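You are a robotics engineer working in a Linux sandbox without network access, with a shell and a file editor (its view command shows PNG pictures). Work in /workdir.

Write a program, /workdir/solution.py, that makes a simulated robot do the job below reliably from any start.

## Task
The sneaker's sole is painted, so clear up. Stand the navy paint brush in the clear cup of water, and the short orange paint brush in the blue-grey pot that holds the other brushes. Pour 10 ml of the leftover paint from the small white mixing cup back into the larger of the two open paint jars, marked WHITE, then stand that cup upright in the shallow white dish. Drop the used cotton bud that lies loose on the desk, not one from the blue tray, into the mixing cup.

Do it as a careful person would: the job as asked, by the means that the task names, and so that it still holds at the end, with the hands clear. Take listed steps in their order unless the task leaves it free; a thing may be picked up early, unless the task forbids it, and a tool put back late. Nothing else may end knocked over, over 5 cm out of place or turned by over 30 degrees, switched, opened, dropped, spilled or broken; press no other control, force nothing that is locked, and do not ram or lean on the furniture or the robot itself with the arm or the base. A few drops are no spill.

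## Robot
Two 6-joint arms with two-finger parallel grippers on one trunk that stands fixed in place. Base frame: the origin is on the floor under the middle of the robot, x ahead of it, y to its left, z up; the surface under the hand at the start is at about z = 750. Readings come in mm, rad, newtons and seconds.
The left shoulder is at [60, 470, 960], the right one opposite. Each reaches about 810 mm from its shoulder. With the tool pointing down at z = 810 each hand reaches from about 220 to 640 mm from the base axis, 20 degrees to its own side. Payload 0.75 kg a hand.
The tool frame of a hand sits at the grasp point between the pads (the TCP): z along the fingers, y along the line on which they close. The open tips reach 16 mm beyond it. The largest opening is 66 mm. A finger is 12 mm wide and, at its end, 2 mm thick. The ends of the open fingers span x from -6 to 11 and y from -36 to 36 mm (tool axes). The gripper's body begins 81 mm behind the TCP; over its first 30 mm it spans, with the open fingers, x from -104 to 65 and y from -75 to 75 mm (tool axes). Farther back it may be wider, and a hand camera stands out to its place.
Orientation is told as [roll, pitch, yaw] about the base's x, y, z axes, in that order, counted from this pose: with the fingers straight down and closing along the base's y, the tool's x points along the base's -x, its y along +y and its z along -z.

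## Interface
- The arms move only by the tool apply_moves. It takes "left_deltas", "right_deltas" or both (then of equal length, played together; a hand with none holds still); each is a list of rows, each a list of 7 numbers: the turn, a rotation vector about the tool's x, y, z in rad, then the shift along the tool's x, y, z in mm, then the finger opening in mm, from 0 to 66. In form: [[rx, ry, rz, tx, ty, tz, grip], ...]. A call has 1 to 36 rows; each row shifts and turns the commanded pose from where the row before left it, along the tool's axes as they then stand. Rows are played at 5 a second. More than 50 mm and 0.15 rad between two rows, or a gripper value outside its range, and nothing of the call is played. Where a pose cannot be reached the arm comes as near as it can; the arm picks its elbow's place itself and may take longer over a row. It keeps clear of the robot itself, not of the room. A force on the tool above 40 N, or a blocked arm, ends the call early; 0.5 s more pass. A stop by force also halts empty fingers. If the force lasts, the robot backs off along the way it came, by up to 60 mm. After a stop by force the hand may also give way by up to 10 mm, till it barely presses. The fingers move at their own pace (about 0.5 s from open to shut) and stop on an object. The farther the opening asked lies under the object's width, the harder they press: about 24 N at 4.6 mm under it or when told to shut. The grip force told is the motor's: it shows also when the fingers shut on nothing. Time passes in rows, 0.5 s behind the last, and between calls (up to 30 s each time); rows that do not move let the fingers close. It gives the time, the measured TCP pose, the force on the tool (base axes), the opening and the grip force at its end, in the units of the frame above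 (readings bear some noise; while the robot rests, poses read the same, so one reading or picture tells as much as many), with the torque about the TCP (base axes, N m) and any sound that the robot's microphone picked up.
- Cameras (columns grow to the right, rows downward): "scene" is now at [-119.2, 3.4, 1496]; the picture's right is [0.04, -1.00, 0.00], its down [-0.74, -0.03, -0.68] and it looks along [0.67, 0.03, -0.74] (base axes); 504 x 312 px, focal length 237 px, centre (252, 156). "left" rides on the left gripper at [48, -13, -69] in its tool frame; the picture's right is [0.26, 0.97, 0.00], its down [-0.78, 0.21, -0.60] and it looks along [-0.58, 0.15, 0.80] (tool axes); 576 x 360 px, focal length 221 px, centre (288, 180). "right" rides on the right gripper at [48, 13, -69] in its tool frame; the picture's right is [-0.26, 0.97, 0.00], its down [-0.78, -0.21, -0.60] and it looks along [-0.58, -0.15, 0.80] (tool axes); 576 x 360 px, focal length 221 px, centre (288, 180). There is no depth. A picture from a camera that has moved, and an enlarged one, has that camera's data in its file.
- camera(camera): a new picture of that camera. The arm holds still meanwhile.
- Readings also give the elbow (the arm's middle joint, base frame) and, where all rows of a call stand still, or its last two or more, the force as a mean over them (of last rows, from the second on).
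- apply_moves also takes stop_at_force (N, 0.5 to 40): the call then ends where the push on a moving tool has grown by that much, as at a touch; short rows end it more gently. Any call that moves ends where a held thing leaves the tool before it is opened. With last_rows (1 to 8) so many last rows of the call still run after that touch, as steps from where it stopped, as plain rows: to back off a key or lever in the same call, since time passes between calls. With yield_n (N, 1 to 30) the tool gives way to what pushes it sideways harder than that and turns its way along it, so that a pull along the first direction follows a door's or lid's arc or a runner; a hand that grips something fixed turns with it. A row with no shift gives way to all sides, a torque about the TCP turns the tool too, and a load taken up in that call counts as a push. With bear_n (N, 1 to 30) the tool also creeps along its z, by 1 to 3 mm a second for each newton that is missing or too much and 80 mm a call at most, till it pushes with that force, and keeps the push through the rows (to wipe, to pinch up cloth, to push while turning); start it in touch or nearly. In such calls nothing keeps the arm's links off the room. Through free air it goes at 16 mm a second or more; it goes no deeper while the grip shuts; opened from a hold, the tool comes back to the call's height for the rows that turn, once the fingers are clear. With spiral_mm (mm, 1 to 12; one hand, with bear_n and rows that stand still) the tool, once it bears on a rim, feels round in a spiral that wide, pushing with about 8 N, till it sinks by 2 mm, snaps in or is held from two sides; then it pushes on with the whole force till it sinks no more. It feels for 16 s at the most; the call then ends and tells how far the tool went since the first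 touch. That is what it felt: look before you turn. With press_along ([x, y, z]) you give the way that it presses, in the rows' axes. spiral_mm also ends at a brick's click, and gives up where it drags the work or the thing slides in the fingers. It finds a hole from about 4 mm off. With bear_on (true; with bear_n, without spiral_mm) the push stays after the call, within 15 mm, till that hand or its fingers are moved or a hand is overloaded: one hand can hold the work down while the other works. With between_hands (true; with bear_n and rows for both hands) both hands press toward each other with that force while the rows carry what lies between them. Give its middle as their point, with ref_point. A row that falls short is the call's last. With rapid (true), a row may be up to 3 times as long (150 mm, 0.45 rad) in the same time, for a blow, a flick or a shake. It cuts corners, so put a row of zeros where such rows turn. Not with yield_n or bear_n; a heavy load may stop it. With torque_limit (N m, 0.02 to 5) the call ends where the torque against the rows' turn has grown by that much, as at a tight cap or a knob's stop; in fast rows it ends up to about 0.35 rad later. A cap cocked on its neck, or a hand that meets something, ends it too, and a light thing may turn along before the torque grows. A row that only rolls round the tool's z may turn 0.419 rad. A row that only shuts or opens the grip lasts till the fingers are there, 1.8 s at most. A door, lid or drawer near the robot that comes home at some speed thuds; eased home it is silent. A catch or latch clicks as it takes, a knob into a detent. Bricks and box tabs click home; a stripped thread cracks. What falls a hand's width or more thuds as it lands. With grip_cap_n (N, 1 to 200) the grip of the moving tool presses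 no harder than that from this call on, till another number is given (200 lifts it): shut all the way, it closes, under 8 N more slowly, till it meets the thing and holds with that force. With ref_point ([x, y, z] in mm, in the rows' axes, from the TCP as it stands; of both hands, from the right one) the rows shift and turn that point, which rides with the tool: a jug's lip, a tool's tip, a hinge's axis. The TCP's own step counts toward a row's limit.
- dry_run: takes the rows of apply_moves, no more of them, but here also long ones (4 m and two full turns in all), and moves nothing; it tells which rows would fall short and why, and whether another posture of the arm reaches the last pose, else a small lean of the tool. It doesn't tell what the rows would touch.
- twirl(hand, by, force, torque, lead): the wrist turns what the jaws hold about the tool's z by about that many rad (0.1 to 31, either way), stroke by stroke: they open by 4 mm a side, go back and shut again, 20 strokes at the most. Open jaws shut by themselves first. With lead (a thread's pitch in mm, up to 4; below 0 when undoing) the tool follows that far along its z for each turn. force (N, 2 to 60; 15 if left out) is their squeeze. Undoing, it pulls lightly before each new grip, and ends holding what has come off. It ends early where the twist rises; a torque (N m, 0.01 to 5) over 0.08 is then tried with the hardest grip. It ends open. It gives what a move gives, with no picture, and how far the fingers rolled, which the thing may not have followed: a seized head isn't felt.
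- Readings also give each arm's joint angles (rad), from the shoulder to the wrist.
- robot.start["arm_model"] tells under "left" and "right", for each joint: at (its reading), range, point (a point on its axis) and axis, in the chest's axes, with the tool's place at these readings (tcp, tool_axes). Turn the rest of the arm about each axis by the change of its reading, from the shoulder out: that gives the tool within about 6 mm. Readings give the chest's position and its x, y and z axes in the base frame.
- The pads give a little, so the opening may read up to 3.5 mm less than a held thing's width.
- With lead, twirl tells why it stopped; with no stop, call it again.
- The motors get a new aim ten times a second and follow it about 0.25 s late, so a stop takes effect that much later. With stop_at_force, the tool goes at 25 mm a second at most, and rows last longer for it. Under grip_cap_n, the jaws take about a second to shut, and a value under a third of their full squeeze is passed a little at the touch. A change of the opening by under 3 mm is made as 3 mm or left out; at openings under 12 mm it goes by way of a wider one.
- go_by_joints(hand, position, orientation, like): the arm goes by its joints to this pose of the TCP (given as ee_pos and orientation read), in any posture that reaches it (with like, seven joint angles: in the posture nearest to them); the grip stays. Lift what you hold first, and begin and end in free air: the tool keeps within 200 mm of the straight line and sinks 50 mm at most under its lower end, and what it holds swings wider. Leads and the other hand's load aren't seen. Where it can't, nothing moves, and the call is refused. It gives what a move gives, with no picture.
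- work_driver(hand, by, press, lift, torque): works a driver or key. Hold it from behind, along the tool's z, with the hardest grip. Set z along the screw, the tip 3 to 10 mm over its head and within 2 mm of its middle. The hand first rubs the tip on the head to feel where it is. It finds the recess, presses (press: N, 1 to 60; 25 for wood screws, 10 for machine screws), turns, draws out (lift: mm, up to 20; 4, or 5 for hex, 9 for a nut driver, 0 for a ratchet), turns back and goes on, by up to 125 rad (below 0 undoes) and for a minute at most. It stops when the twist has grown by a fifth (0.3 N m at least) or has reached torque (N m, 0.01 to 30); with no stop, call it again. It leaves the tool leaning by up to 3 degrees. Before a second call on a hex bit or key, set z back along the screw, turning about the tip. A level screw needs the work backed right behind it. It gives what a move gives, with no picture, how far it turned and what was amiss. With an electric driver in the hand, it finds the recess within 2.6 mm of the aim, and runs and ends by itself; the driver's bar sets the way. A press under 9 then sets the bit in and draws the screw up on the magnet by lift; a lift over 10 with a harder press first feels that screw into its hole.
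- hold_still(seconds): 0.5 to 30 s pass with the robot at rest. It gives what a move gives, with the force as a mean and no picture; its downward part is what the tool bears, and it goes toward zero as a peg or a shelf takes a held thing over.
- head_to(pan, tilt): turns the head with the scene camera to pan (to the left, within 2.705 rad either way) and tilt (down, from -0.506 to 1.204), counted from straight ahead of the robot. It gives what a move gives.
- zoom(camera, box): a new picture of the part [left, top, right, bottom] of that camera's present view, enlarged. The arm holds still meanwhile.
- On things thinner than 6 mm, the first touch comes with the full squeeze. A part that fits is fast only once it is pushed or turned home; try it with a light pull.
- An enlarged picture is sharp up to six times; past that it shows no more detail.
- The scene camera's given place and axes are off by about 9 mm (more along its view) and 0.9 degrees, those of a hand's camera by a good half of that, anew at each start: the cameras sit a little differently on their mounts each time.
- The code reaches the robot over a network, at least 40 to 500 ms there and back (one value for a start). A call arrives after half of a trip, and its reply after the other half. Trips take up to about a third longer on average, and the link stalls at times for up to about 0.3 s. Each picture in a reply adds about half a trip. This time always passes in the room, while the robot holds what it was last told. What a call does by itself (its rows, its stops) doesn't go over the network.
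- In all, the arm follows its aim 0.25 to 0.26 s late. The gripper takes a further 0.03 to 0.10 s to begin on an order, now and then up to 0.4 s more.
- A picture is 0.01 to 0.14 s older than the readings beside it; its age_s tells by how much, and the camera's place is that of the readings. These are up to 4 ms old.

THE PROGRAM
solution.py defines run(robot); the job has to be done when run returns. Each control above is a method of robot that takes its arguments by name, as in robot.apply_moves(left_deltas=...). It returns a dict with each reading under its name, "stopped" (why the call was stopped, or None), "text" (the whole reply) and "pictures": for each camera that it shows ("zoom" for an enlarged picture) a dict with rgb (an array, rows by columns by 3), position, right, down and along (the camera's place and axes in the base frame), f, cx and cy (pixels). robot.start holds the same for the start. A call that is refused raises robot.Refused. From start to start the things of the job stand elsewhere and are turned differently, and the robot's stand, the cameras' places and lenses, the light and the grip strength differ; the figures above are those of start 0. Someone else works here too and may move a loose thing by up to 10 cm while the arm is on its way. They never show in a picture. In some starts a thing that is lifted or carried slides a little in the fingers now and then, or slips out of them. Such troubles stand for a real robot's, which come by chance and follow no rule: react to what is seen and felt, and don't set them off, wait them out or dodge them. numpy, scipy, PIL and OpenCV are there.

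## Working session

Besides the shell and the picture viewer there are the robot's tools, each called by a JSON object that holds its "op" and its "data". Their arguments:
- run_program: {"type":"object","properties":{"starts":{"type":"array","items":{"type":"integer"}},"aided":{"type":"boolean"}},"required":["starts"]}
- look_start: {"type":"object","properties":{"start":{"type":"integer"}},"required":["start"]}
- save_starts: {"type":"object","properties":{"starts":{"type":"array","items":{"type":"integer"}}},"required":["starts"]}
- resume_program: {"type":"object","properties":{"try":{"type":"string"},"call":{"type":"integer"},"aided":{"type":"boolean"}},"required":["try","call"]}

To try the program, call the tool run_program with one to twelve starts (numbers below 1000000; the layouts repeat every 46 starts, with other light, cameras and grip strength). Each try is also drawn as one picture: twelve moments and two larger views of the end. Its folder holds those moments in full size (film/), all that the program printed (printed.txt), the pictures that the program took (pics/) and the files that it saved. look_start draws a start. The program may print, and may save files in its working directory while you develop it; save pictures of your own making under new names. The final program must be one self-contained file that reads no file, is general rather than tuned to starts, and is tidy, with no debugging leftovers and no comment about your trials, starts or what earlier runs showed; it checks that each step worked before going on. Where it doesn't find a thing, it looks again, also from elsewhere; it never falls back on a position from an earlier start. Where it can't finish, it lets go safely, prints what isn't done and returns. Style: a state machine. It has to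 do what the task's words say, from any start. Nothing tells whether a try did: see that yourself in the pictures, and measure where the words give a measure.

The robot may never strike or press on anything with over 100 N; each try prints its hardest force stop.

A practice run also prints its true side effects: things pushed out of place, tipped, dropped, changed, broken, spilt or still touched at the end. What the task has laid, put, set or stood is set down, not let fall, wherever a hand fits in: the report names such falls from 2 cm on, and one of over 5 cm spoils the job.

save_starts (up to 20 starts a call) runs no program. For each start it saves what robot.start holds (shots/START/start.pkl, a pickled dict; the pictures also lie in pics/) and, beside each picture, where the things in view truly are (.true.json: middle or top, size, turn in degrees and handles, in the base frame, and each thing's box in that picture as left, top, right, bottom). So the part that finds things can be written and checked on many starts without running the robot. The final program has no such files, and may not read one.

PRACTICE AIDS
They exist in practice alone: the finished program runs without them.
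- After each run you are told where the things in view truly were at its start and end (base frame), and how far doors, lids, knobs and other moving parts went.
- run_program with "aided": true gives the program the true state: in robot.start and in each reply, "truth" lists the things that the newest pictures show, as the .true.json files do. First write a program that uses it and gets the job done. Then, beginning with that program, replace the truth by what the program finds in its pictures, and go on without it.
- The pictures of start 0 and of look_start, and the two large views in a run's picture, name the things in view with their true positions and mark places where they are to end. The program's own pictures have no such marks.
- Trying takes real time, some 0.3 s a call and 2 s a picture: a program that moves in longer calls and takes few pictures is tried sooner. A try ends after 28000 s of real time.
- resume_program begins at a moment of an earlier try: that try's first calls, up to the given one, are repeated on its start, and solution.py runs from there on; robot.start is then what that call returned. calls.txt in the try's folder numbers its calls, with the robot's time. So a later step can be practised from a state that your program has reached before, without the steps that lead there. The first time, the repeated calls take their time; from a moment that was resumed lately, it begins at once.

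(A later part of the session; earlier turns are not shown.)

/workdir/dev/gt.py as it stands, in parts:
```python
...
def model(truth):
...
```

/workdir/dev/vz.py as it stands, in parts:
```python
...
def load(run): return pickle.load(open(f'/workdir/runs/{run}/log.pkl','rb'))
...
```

View /workdir/tmp/a.png

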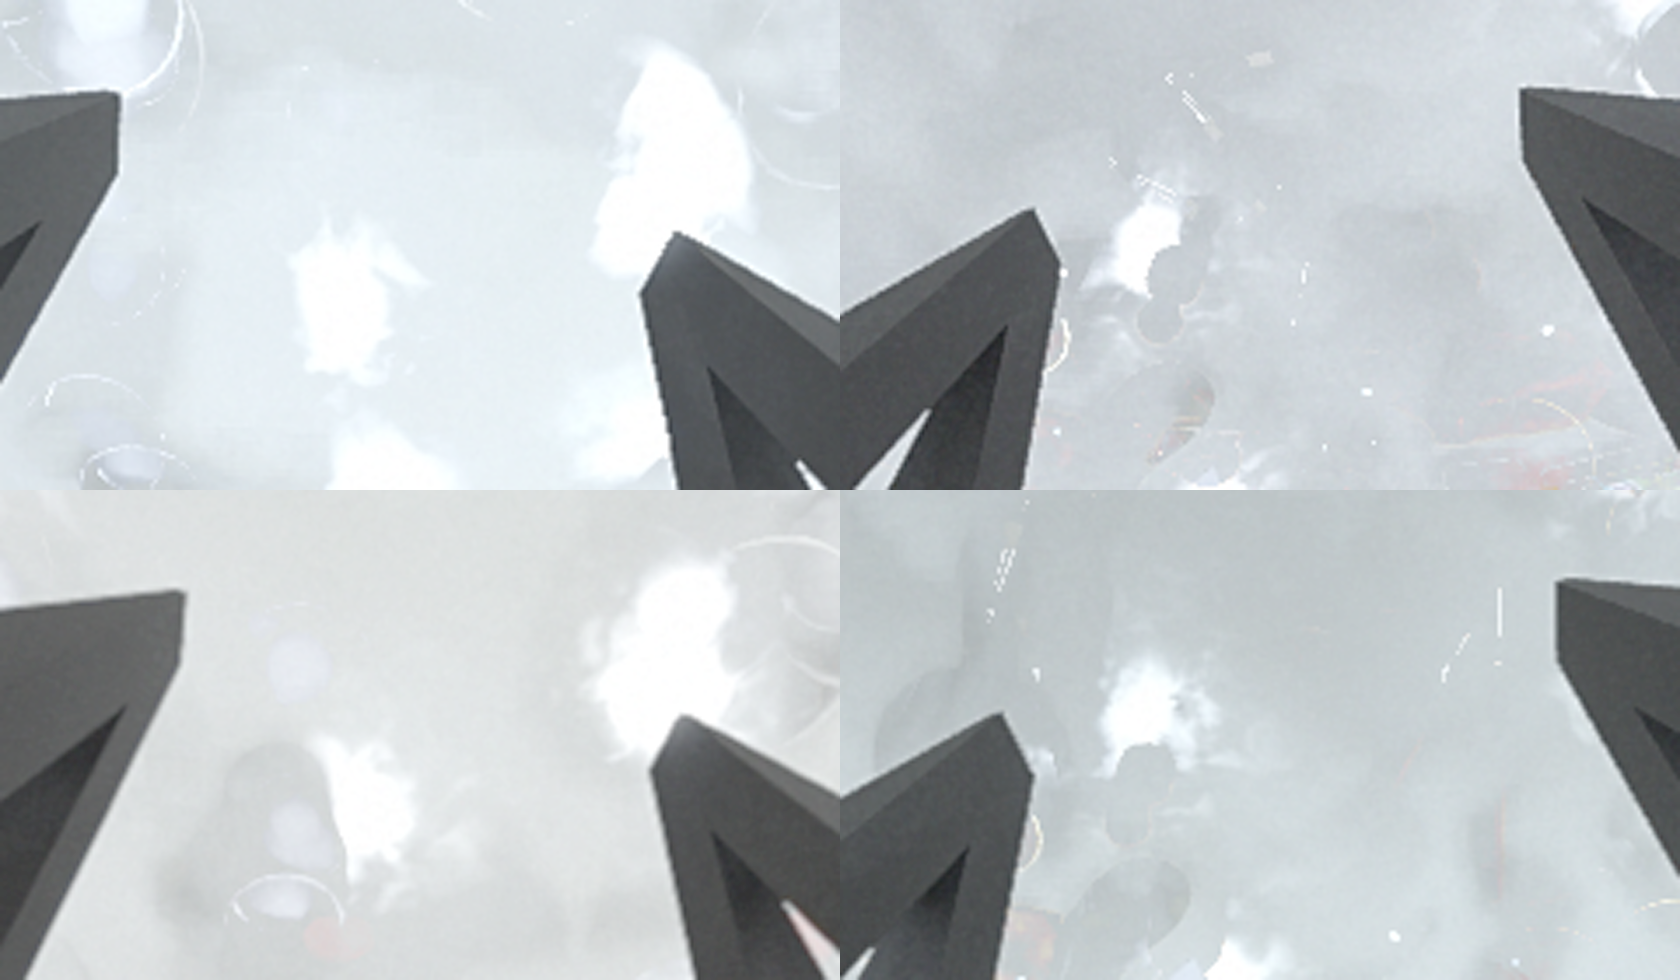

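```bash
mkdir -p /workdir/src; cd /workdir; cat > src/a_geom.py <<'E'
"""Clears up the painting desk: brushes away, 10 ml of paint back, cup into the dish, bud into the cup.

The arms' readings are some degrees off, so every picture also refines a model of the arms and
cameras (Survey), and every move is planned in that model.  Lengths are in mm, angles in rad.
"""
import itertools
from dataclasses import dataclass

import cv2
import numpy as np
from scipy.ndimage import gaussian_filter1d, map_coordinates
from scipy.optimize import brentq, minimize
from scipy.spatial.transform import Rotation

DEG = np.pi / 180
DESK = 750.0
UP = np.array([0.0, 0.0, 1.0])
SIDE = {"left": 1.0, "right": -1.0}


class Trouble(Exception):
    """A step did not work out."""


# ---------------------------------------------------------------------------- geometry

def unit(v):
    return v / np.linalg.norm(v, axis=-1, keepdims=True)


def heading(angle):
    """Level unit vector(s) at this angle from the base's x."""
    return np.stack([np.cos(angle), np.sin(angle), np.zeros_like(angle, float)], -1)


def rot(vector):
    return Rotation.from_rotvec(vector).as_matrix()


def rotvec(matrix):
    return Rotation.from_matrix(matrix).as_rotvec()


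def rot_y(angle):
    c, s = np.cos(angle), np.sin(angle)
    return np.array([[c, 0, s], [0, 1, 0], [-s, 0, c]])


def rot_z(angle):
    c, s = np.cos(angle), np.sin(angle)
    return np.array([[c, -s, 0], [s, c, 0], [0, 0, 1]])


def frame(axes=np.eye(3), origin=(0, 0, 0)):
    pose = np.eye(4)
    pose[:3, :3], pose[:3, 3] = axes, origin
    return pose


def place(pose, points):
    return np.asarray(points, float) @ pose[:3, :3].T + pose[:3, 3]


def shifted(pose, shift):
    return frame(pose[:3, :3], pose[:3, 3] + shift)


def turned(pose, turn, pivot):
    axes = rot(turn)
    return frame(axes, pivot - axes @ pivot) @ pose


def gap(a, b):
    """Distance and angle between two poses."""
    return np.linalg.norm(a[:3, 3] - b[:3, 3]), np.linalg.norm(rotvec(a[:3, :3].T @ b[:3, :3]))


def between(a, b, shares):
    turn = rotvec(b[:3, :3] @ a[:3, :3].T)
    return [frame(rot(s * turn) @ a[:3, :3], a[:3, 3] + s * (b[:3, 3] - a[:3, 3])) for s in shares]


def tool_axes(yaw, tilt=0.0):
    """Fingers down, the camera on the side opposite to `yaw`; `tilt` lowers the camera's side."""
    return rot_z(yaw) @ rot_y(np.pi - tilt)


# ---------------------------------------------------------------------------- kinematics

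UPPER_ARM = np.array([60.0, 0.0, 300.0])
FOREARM, WRIST_TO_TCP = 300.0, 199.8
JOINT_LOW = np.array([-2.0, -1.6, 0.25, -2.0, 0.3, -2.85])
JOINT_HIGH = np.array([2.0, 1.1, 2.85, 2.0, 2.05, 2.85])


def shoulder(hand):
    return np.array([60.0, 470.0 * SIDE[hand], 960.0])


def chain(hand, q):
    """The tool's pose, each joint's axis and a point on that axis."""
    sign = -SIDE[hand]
    base = rot_z(sign * q[0])
    upper = base @ rot_y(q[1])
    fore = upper @ rot_y(q[2])
    rolled = fore @ rot_z(sign * q[3])
    bent = rolled @ rot_y(q[4])
    elbow = shoulder(hand) + upper @ UPPER_ARM
    wrist = elbow + FOREARM * fore[:, 2]
    axes = np.array([sign * UP, base[:, 1], base[:, 1], sign * fore[:, 2], rolled[:, 1], sign * bent[:, 2]])
    points = np.array([shoulder(hand), shoulder(hand), elbow, wrist, wrist, wrist])
    return frame(bent @ rot_z(sign * q[5]), wrist + WRIST_TO_TCP * bent[:, 2]), axes, points


def forward(hand, q):
    return chain(hand, q)[0]


def inverse(hand, pose):
    """Joint angles for a pose, elbow up; for one that is too far, the arm stretched toward it."""
    sign = -SIDE[hand]
    wrist = pose[:3, 3] - WRIST_TO_TCP * pose[:3, 2] - shoulder(hand)
    span, upper = np.linalg.norm(wrist), np.linalg.norm(UPPER_ARM)
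    swing = np.arctan2(wrist[1], wrist[0])
    slope = np.arccos(wrist[2] / span)
    at_shoulder = np.arccos(np.clip((upper ** 2 + span ** 2 - FOREARM ** 2) / (2 * upper * span), -1, 1))
    at_wrist = np.arccos(np.clip((FOREARM ** 2 + span ** 2 - upper ** 2) / (2 * FOREARM * span), -1, 1))
    lift = slope - at_shoulder - np.arctan2(UPPER_ARM[0], UPPER_ARM[2])
    rest = (rot_z(swing) @ rot_y(slope + at_wrist)).T @ pose[:3, :3]
    return np.array([sign * swing, lift, slope + at_wrist - lift, sign * np.arctan2(rest[1, 2], rest[0, 2]),
                     np.arccos(np.clip(rest[2, 2], -1, 1)), sign * np.arctan2(rest[2, 1], -rest[2, 0])])


def joint_room(q):
    """How far the joints are from the ends of the range in use; below zero outside it."""
    return np.minimum(q - JOINT_LOW, JOINT_HIGH - q).min()


E
python - <<'E'
exec(open('/workdir/src/a_geom.py').read())
print(tool_axes(0,0).round(2)); print(tool_axes(0,20*DEG).round(2))
import pickle
s=pickle.load(open('/workdir/shots/0/start.pkl','rb'))
for h in SIDE:
    q=np.delete(s[h+'_joint angles'],2); T=forward(h,q); print(T[:3,3],s[h+'_ee_pos'],inverse(h,T)-q)
E
```

```text
[[-1.  0.  0.]
 [ 0.  1.  0.]
 [-0.  0. -1.]]
[[-0.94  0.    0.34]
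 [ 0.    1.    0.  ]
 [-0.34  0.   -0.94]]
[ 303.28911797  183.37247303 1076.76006866] [303.3, 183.7, 1076.6] [ 0.00000000e+00  8.32667268e-17 -2.22044605e-16  1.27442636e-17
  0.00000000e+00  0.00000000e+00]
[ 275.01076115  -93.42544807 1084.8682865 ] [274.7, -93.4, 1084.9] [ 0.00000000e+00 -4.44089210e-16  4.44089210e-16  1.45631446e-18
  2.22044605e-16  0.00000000e+00]
```

```bash
cd /workdir; cat > src/b_arm.py <<'E'
# ---------------------------------------------------------------------------- motion

OPEN = 66.0
FRICTION_LAG = DEG * np.array([[-0.25, -0.65, -0.45, -0.2, -0.2, -0.2],   # reading minus command, rising
                               [0.25, 1.5, 0.5, 0.2, 0.2, 0.2]])          # the same, falling


class Arm:
    """Drives one arm to wanted joint readings, leading each joint by what its friction takes."""

    def __init__(self, robot, hand):
        self.robot, self.hand = robot, hand
        self.grip = OPEN
        self.lag = FRICTION_LAG.copy()
        self.falling = np.zeros(6, int)
        self.take(robot.start)
        self.aim = self.pose

    def take(self, reply):
        hand = self.hand
        axes = Rotation.from_euler("xyz", reply[hand + "_orientation"]).as_matrix() @ rot_y(np.pi)
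        self.pose = frame(axes, reply[hand + "_ee_pos"])
        self.q = inverse(hand, self.pose)
        self.force = np.array(reply[hand + "_contact_force"])
        self.width = reply[hand + "_grip_width"]
        self.clock = reply["clock"]

    def rest(self, seconds=0.5):
        self.take(self.robot.hold_still(seconds=seconds))

    def play(self, aims, **options):
        """Sends the commanded poses as rows."""
        rows, before = [], self.aim
        for aim in aims:
            distance, angle = gap(before, aim)
            count = int(max(distance / 48, angle / 0.145)) + 1
            for pose in between(before, aim, np.arange(1, count + 1) / count):
                step = np.linalg.inv(before) @ pose
                rows.append([*map(float, rotvec(step[:3, :3])), *map(float, step[:3, 3]), float(self.grip)])
                before = pose
        self.aim = before
        for first in range(0, len(rows), 36):
            reply = self.robot.apply_moves(**{self.hand + "_deltas": rows[first:first + 36]}, **options)
            self.take(reply)
            if reply["stopped"]:
                self.aim = self.pose
                raise Trouble(f"the {self.hand} arm was stopped: {reply['stopped']}")

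    def follow(self, path, learn=True):
        """Moves through the joint readings in `path`, a row for each."""
        command, expected = inverse(self.hand, self.aim), self.q.copy()
        driven, aims = np.zeros(6, bool), []
        for q in path:
            moves = np.abs(q - expected) > 0.1 * DEG
            self.falling[moves] = (q < expected)[moves]
            expected[moves] = q[moves]
            command[moves] = (q - self.lag[self.falling, range(6)])[moves]
            driven |= moves
            aims.append(forward(self.hand, command))
        self.play(aims)
        if learn:
            usual = FRICTION_LAG[self.falling, range(6)]
            seen = np.clip(self.q - command, usual - 1.5 * DEG, usual + 1.5 * DEG)
            self.lag[self.falling[driven], np.flatnonzero(driven)] = seen[driven]

    def settle(self, q, within):
        for _ in range(4):
            distance, angle = gap(self.pose, forward(self.hand, q))
            if distance < within and angle < within * 0.4 * DEG:
                return
            self.follow([q])

    def set_grip(self, opening, **options):
        self.grip = opening
        self.play([self.aim] * 3, **options)


def paced(hand, path, step):
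    """Resamples a joint path into rows of at most `step` mm that start and end gently."""
    path = np.array(path)
    poses = [forward(hand, q) for q in path]
    lengths = [max(d, 300 * a, 1e-6) for d, a in itertools.starmap(gap, itertools.pairwise(poses))]
    reach = np.r_[0, np.cumsum(lengths)]
    count = int(reach[-1] / step) + (3 if reach[-1] > step / 2 else 1)
    speed = np.minimum(1, np.minimum(np.arange(1, count + 1), np.arange(count, 0, -1)) / 2.5)
    stops = np.cumsum(speed) / speed.sum() * reach[-1]
    return np.stack([np.interp(stops, reach, joint) for joint in path.T], 1)


E
cat > dev/rec.py <<'E'
import pickle, time
class Rec:
    def __init__(s,robot):
        s._r=robot; s.start=robot.start; s.Refused=robot.Refused; s.log=[('start',{},robot.start)]; s.tag=''; s.truth={}
        s._t(robot.start)
    def _t(s,o):
        for t in o.get('truth') or []: s.truth[t['name']]=t
    def __getattr__(s,name):
        def f(**k):
            o=getattr(s._r,name)(**k); o['tag']=s.tag; s.log.append((name,k,o)); s._t(o)
            return o
        return f
    def save(s): pickle.dump(s.log,open('log.pkl','wb'))
np.set_printoptions(precision=2,suppress=True,linewidth=200)
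E
cat > dev/s1.py <<'E'
def run(robot):
    r=Rec(robot)
    try:
        A={h:Arm(r,h) for h in SIDE}
        def go(h,T,within=None,step=40):
            a=A[h]; q=inverse(h,T)
            path=[a.q+(q-a.q)*s for s in np.linspace(0,1,12)]
            low=min(forward(h,x)[2,3] for x in path); need=min(a.pose[2,3],T[2,3])
            if low<need-5: path=[inverse(h,shifted(forward(h,x),UP*max(0,need-forward(h,x)[2,3]))) for x in path]
            a.follow(paced(h,path,step))
            e=[gap(a.pose,T)[0]]
            if within:
                for k in range(3):
                    a.follow([q]); e.append(gap(a.pose,T)[0])
                a.rest(); e.append(gap(a.pose,T)[0])
            print(h,'err',np.array(e),'ang %.2f'%(gap(a.pose,T)[1]/DEG),'lag',a.lag.ravel()/DEG)
        park={h:frame(tool_axes(0),[300,470*SIDE[h],1050]) for h in SIDE}
        for h in SIDE: go(h,park[h])
        r.head_to(pan=0,tilt=0.95)
        r.tag='wide'; pic=r.camera(camera='scene')['pictures']['scene']
        def uv(p,P):
            d=np.array(P)-p['position']; z=d@p['along']; return p['cx']+p['f']*(d@p['right'])/z,p['cy']+p['f']*(d@p['down'])/z
        C=np.array([uv(pic,[x,y,z]) for x,y,z in[(215,-540,750),(215,480,750),(660,-300,850),(660,300,850)]])
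        lo,hi=C.min(0),C.max(0); print(pic['f'],lo,hi)
        k=np.clip(round(900/pic['f']),3,5); w,h_=504/k,312/k
        nx,ny=int(np.ceil((hi[0]-lo[0])/w)),int(np.ceil((hi[1]-lo[1])/h_)); print('tiles',k,nx,ny)
        r.tag='tile'
        for j in range(ny):
            for i in range(nx):
                l=(lo[0]+hi[0])/2+(i-nx/2)*w; t=(lo[1]+hi[1])/2+(j-ny/2)*h_
                r.zoom(camera='scene',box=[float(l),float(t),float(l+w),float(t+h_)])
        T={n:np.array(t['centre']) for n,t in r.truth.items()}
        for h in SIDE:
            c=(T['mixing cup']+T['white paint jar']+T['white paint dish'])/3 if h=='left' else (T['navy paint brush']+T['short orange paint brush']+T['brush pot']+T['rinsing cup'])/4
            az=np.arctan2(*(c-shoulder(h))[1::-1])
            views=[(c,az+dy*DEG,tl*DEG,z) for dy,tl,z in((0,0,1010),(70,-15,990),(0,-30,980),(-70,-10,990))]
            if h=='left': views+=[(T[n],np.arctan2(*(T[n]-shoulder(h))[1::-1]),-10*DEG,890) for n in('mixing cup','white paint jar','white paint dish')]
            else: views+=[(T[n]+[0,0,40],np.arctan2(*(T[n]-shoulder(h))[1::-1]),0*DEG,985) for n in('brush pot','rinsing cup')]
            for P,yaw,tl,z in views:
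                for more in np.arange(0,50,5)*DEG:
                    R=tool_axes(yaw,tl+more); ray=R@[-.331,.088*SIDE[h],.991]; cam=R@[48,-13*SIDE[h],-69]
                    p=P-ray*(P[2]-z-cam[2])/ray[2]-cam; X=frame(R,p)
                    if joint_room(inverse(h,X))>0 and p[0]>235: break
                else: print('no view'); continue
                go(h,X,within=(z==890 or z==985)); A[h].rest(); r.tag='view'; r.camera(camera=h)
            go(h,shifted(A[h].pose,UP*(1030-A[h].pose[2,3]))); go(h,park[h])
    finally:
        r.save()
E
cat src/a_geom.py src/b_arm.py dev/rec.py dev/s1.py > solution.py
```

```text
(no output)
```

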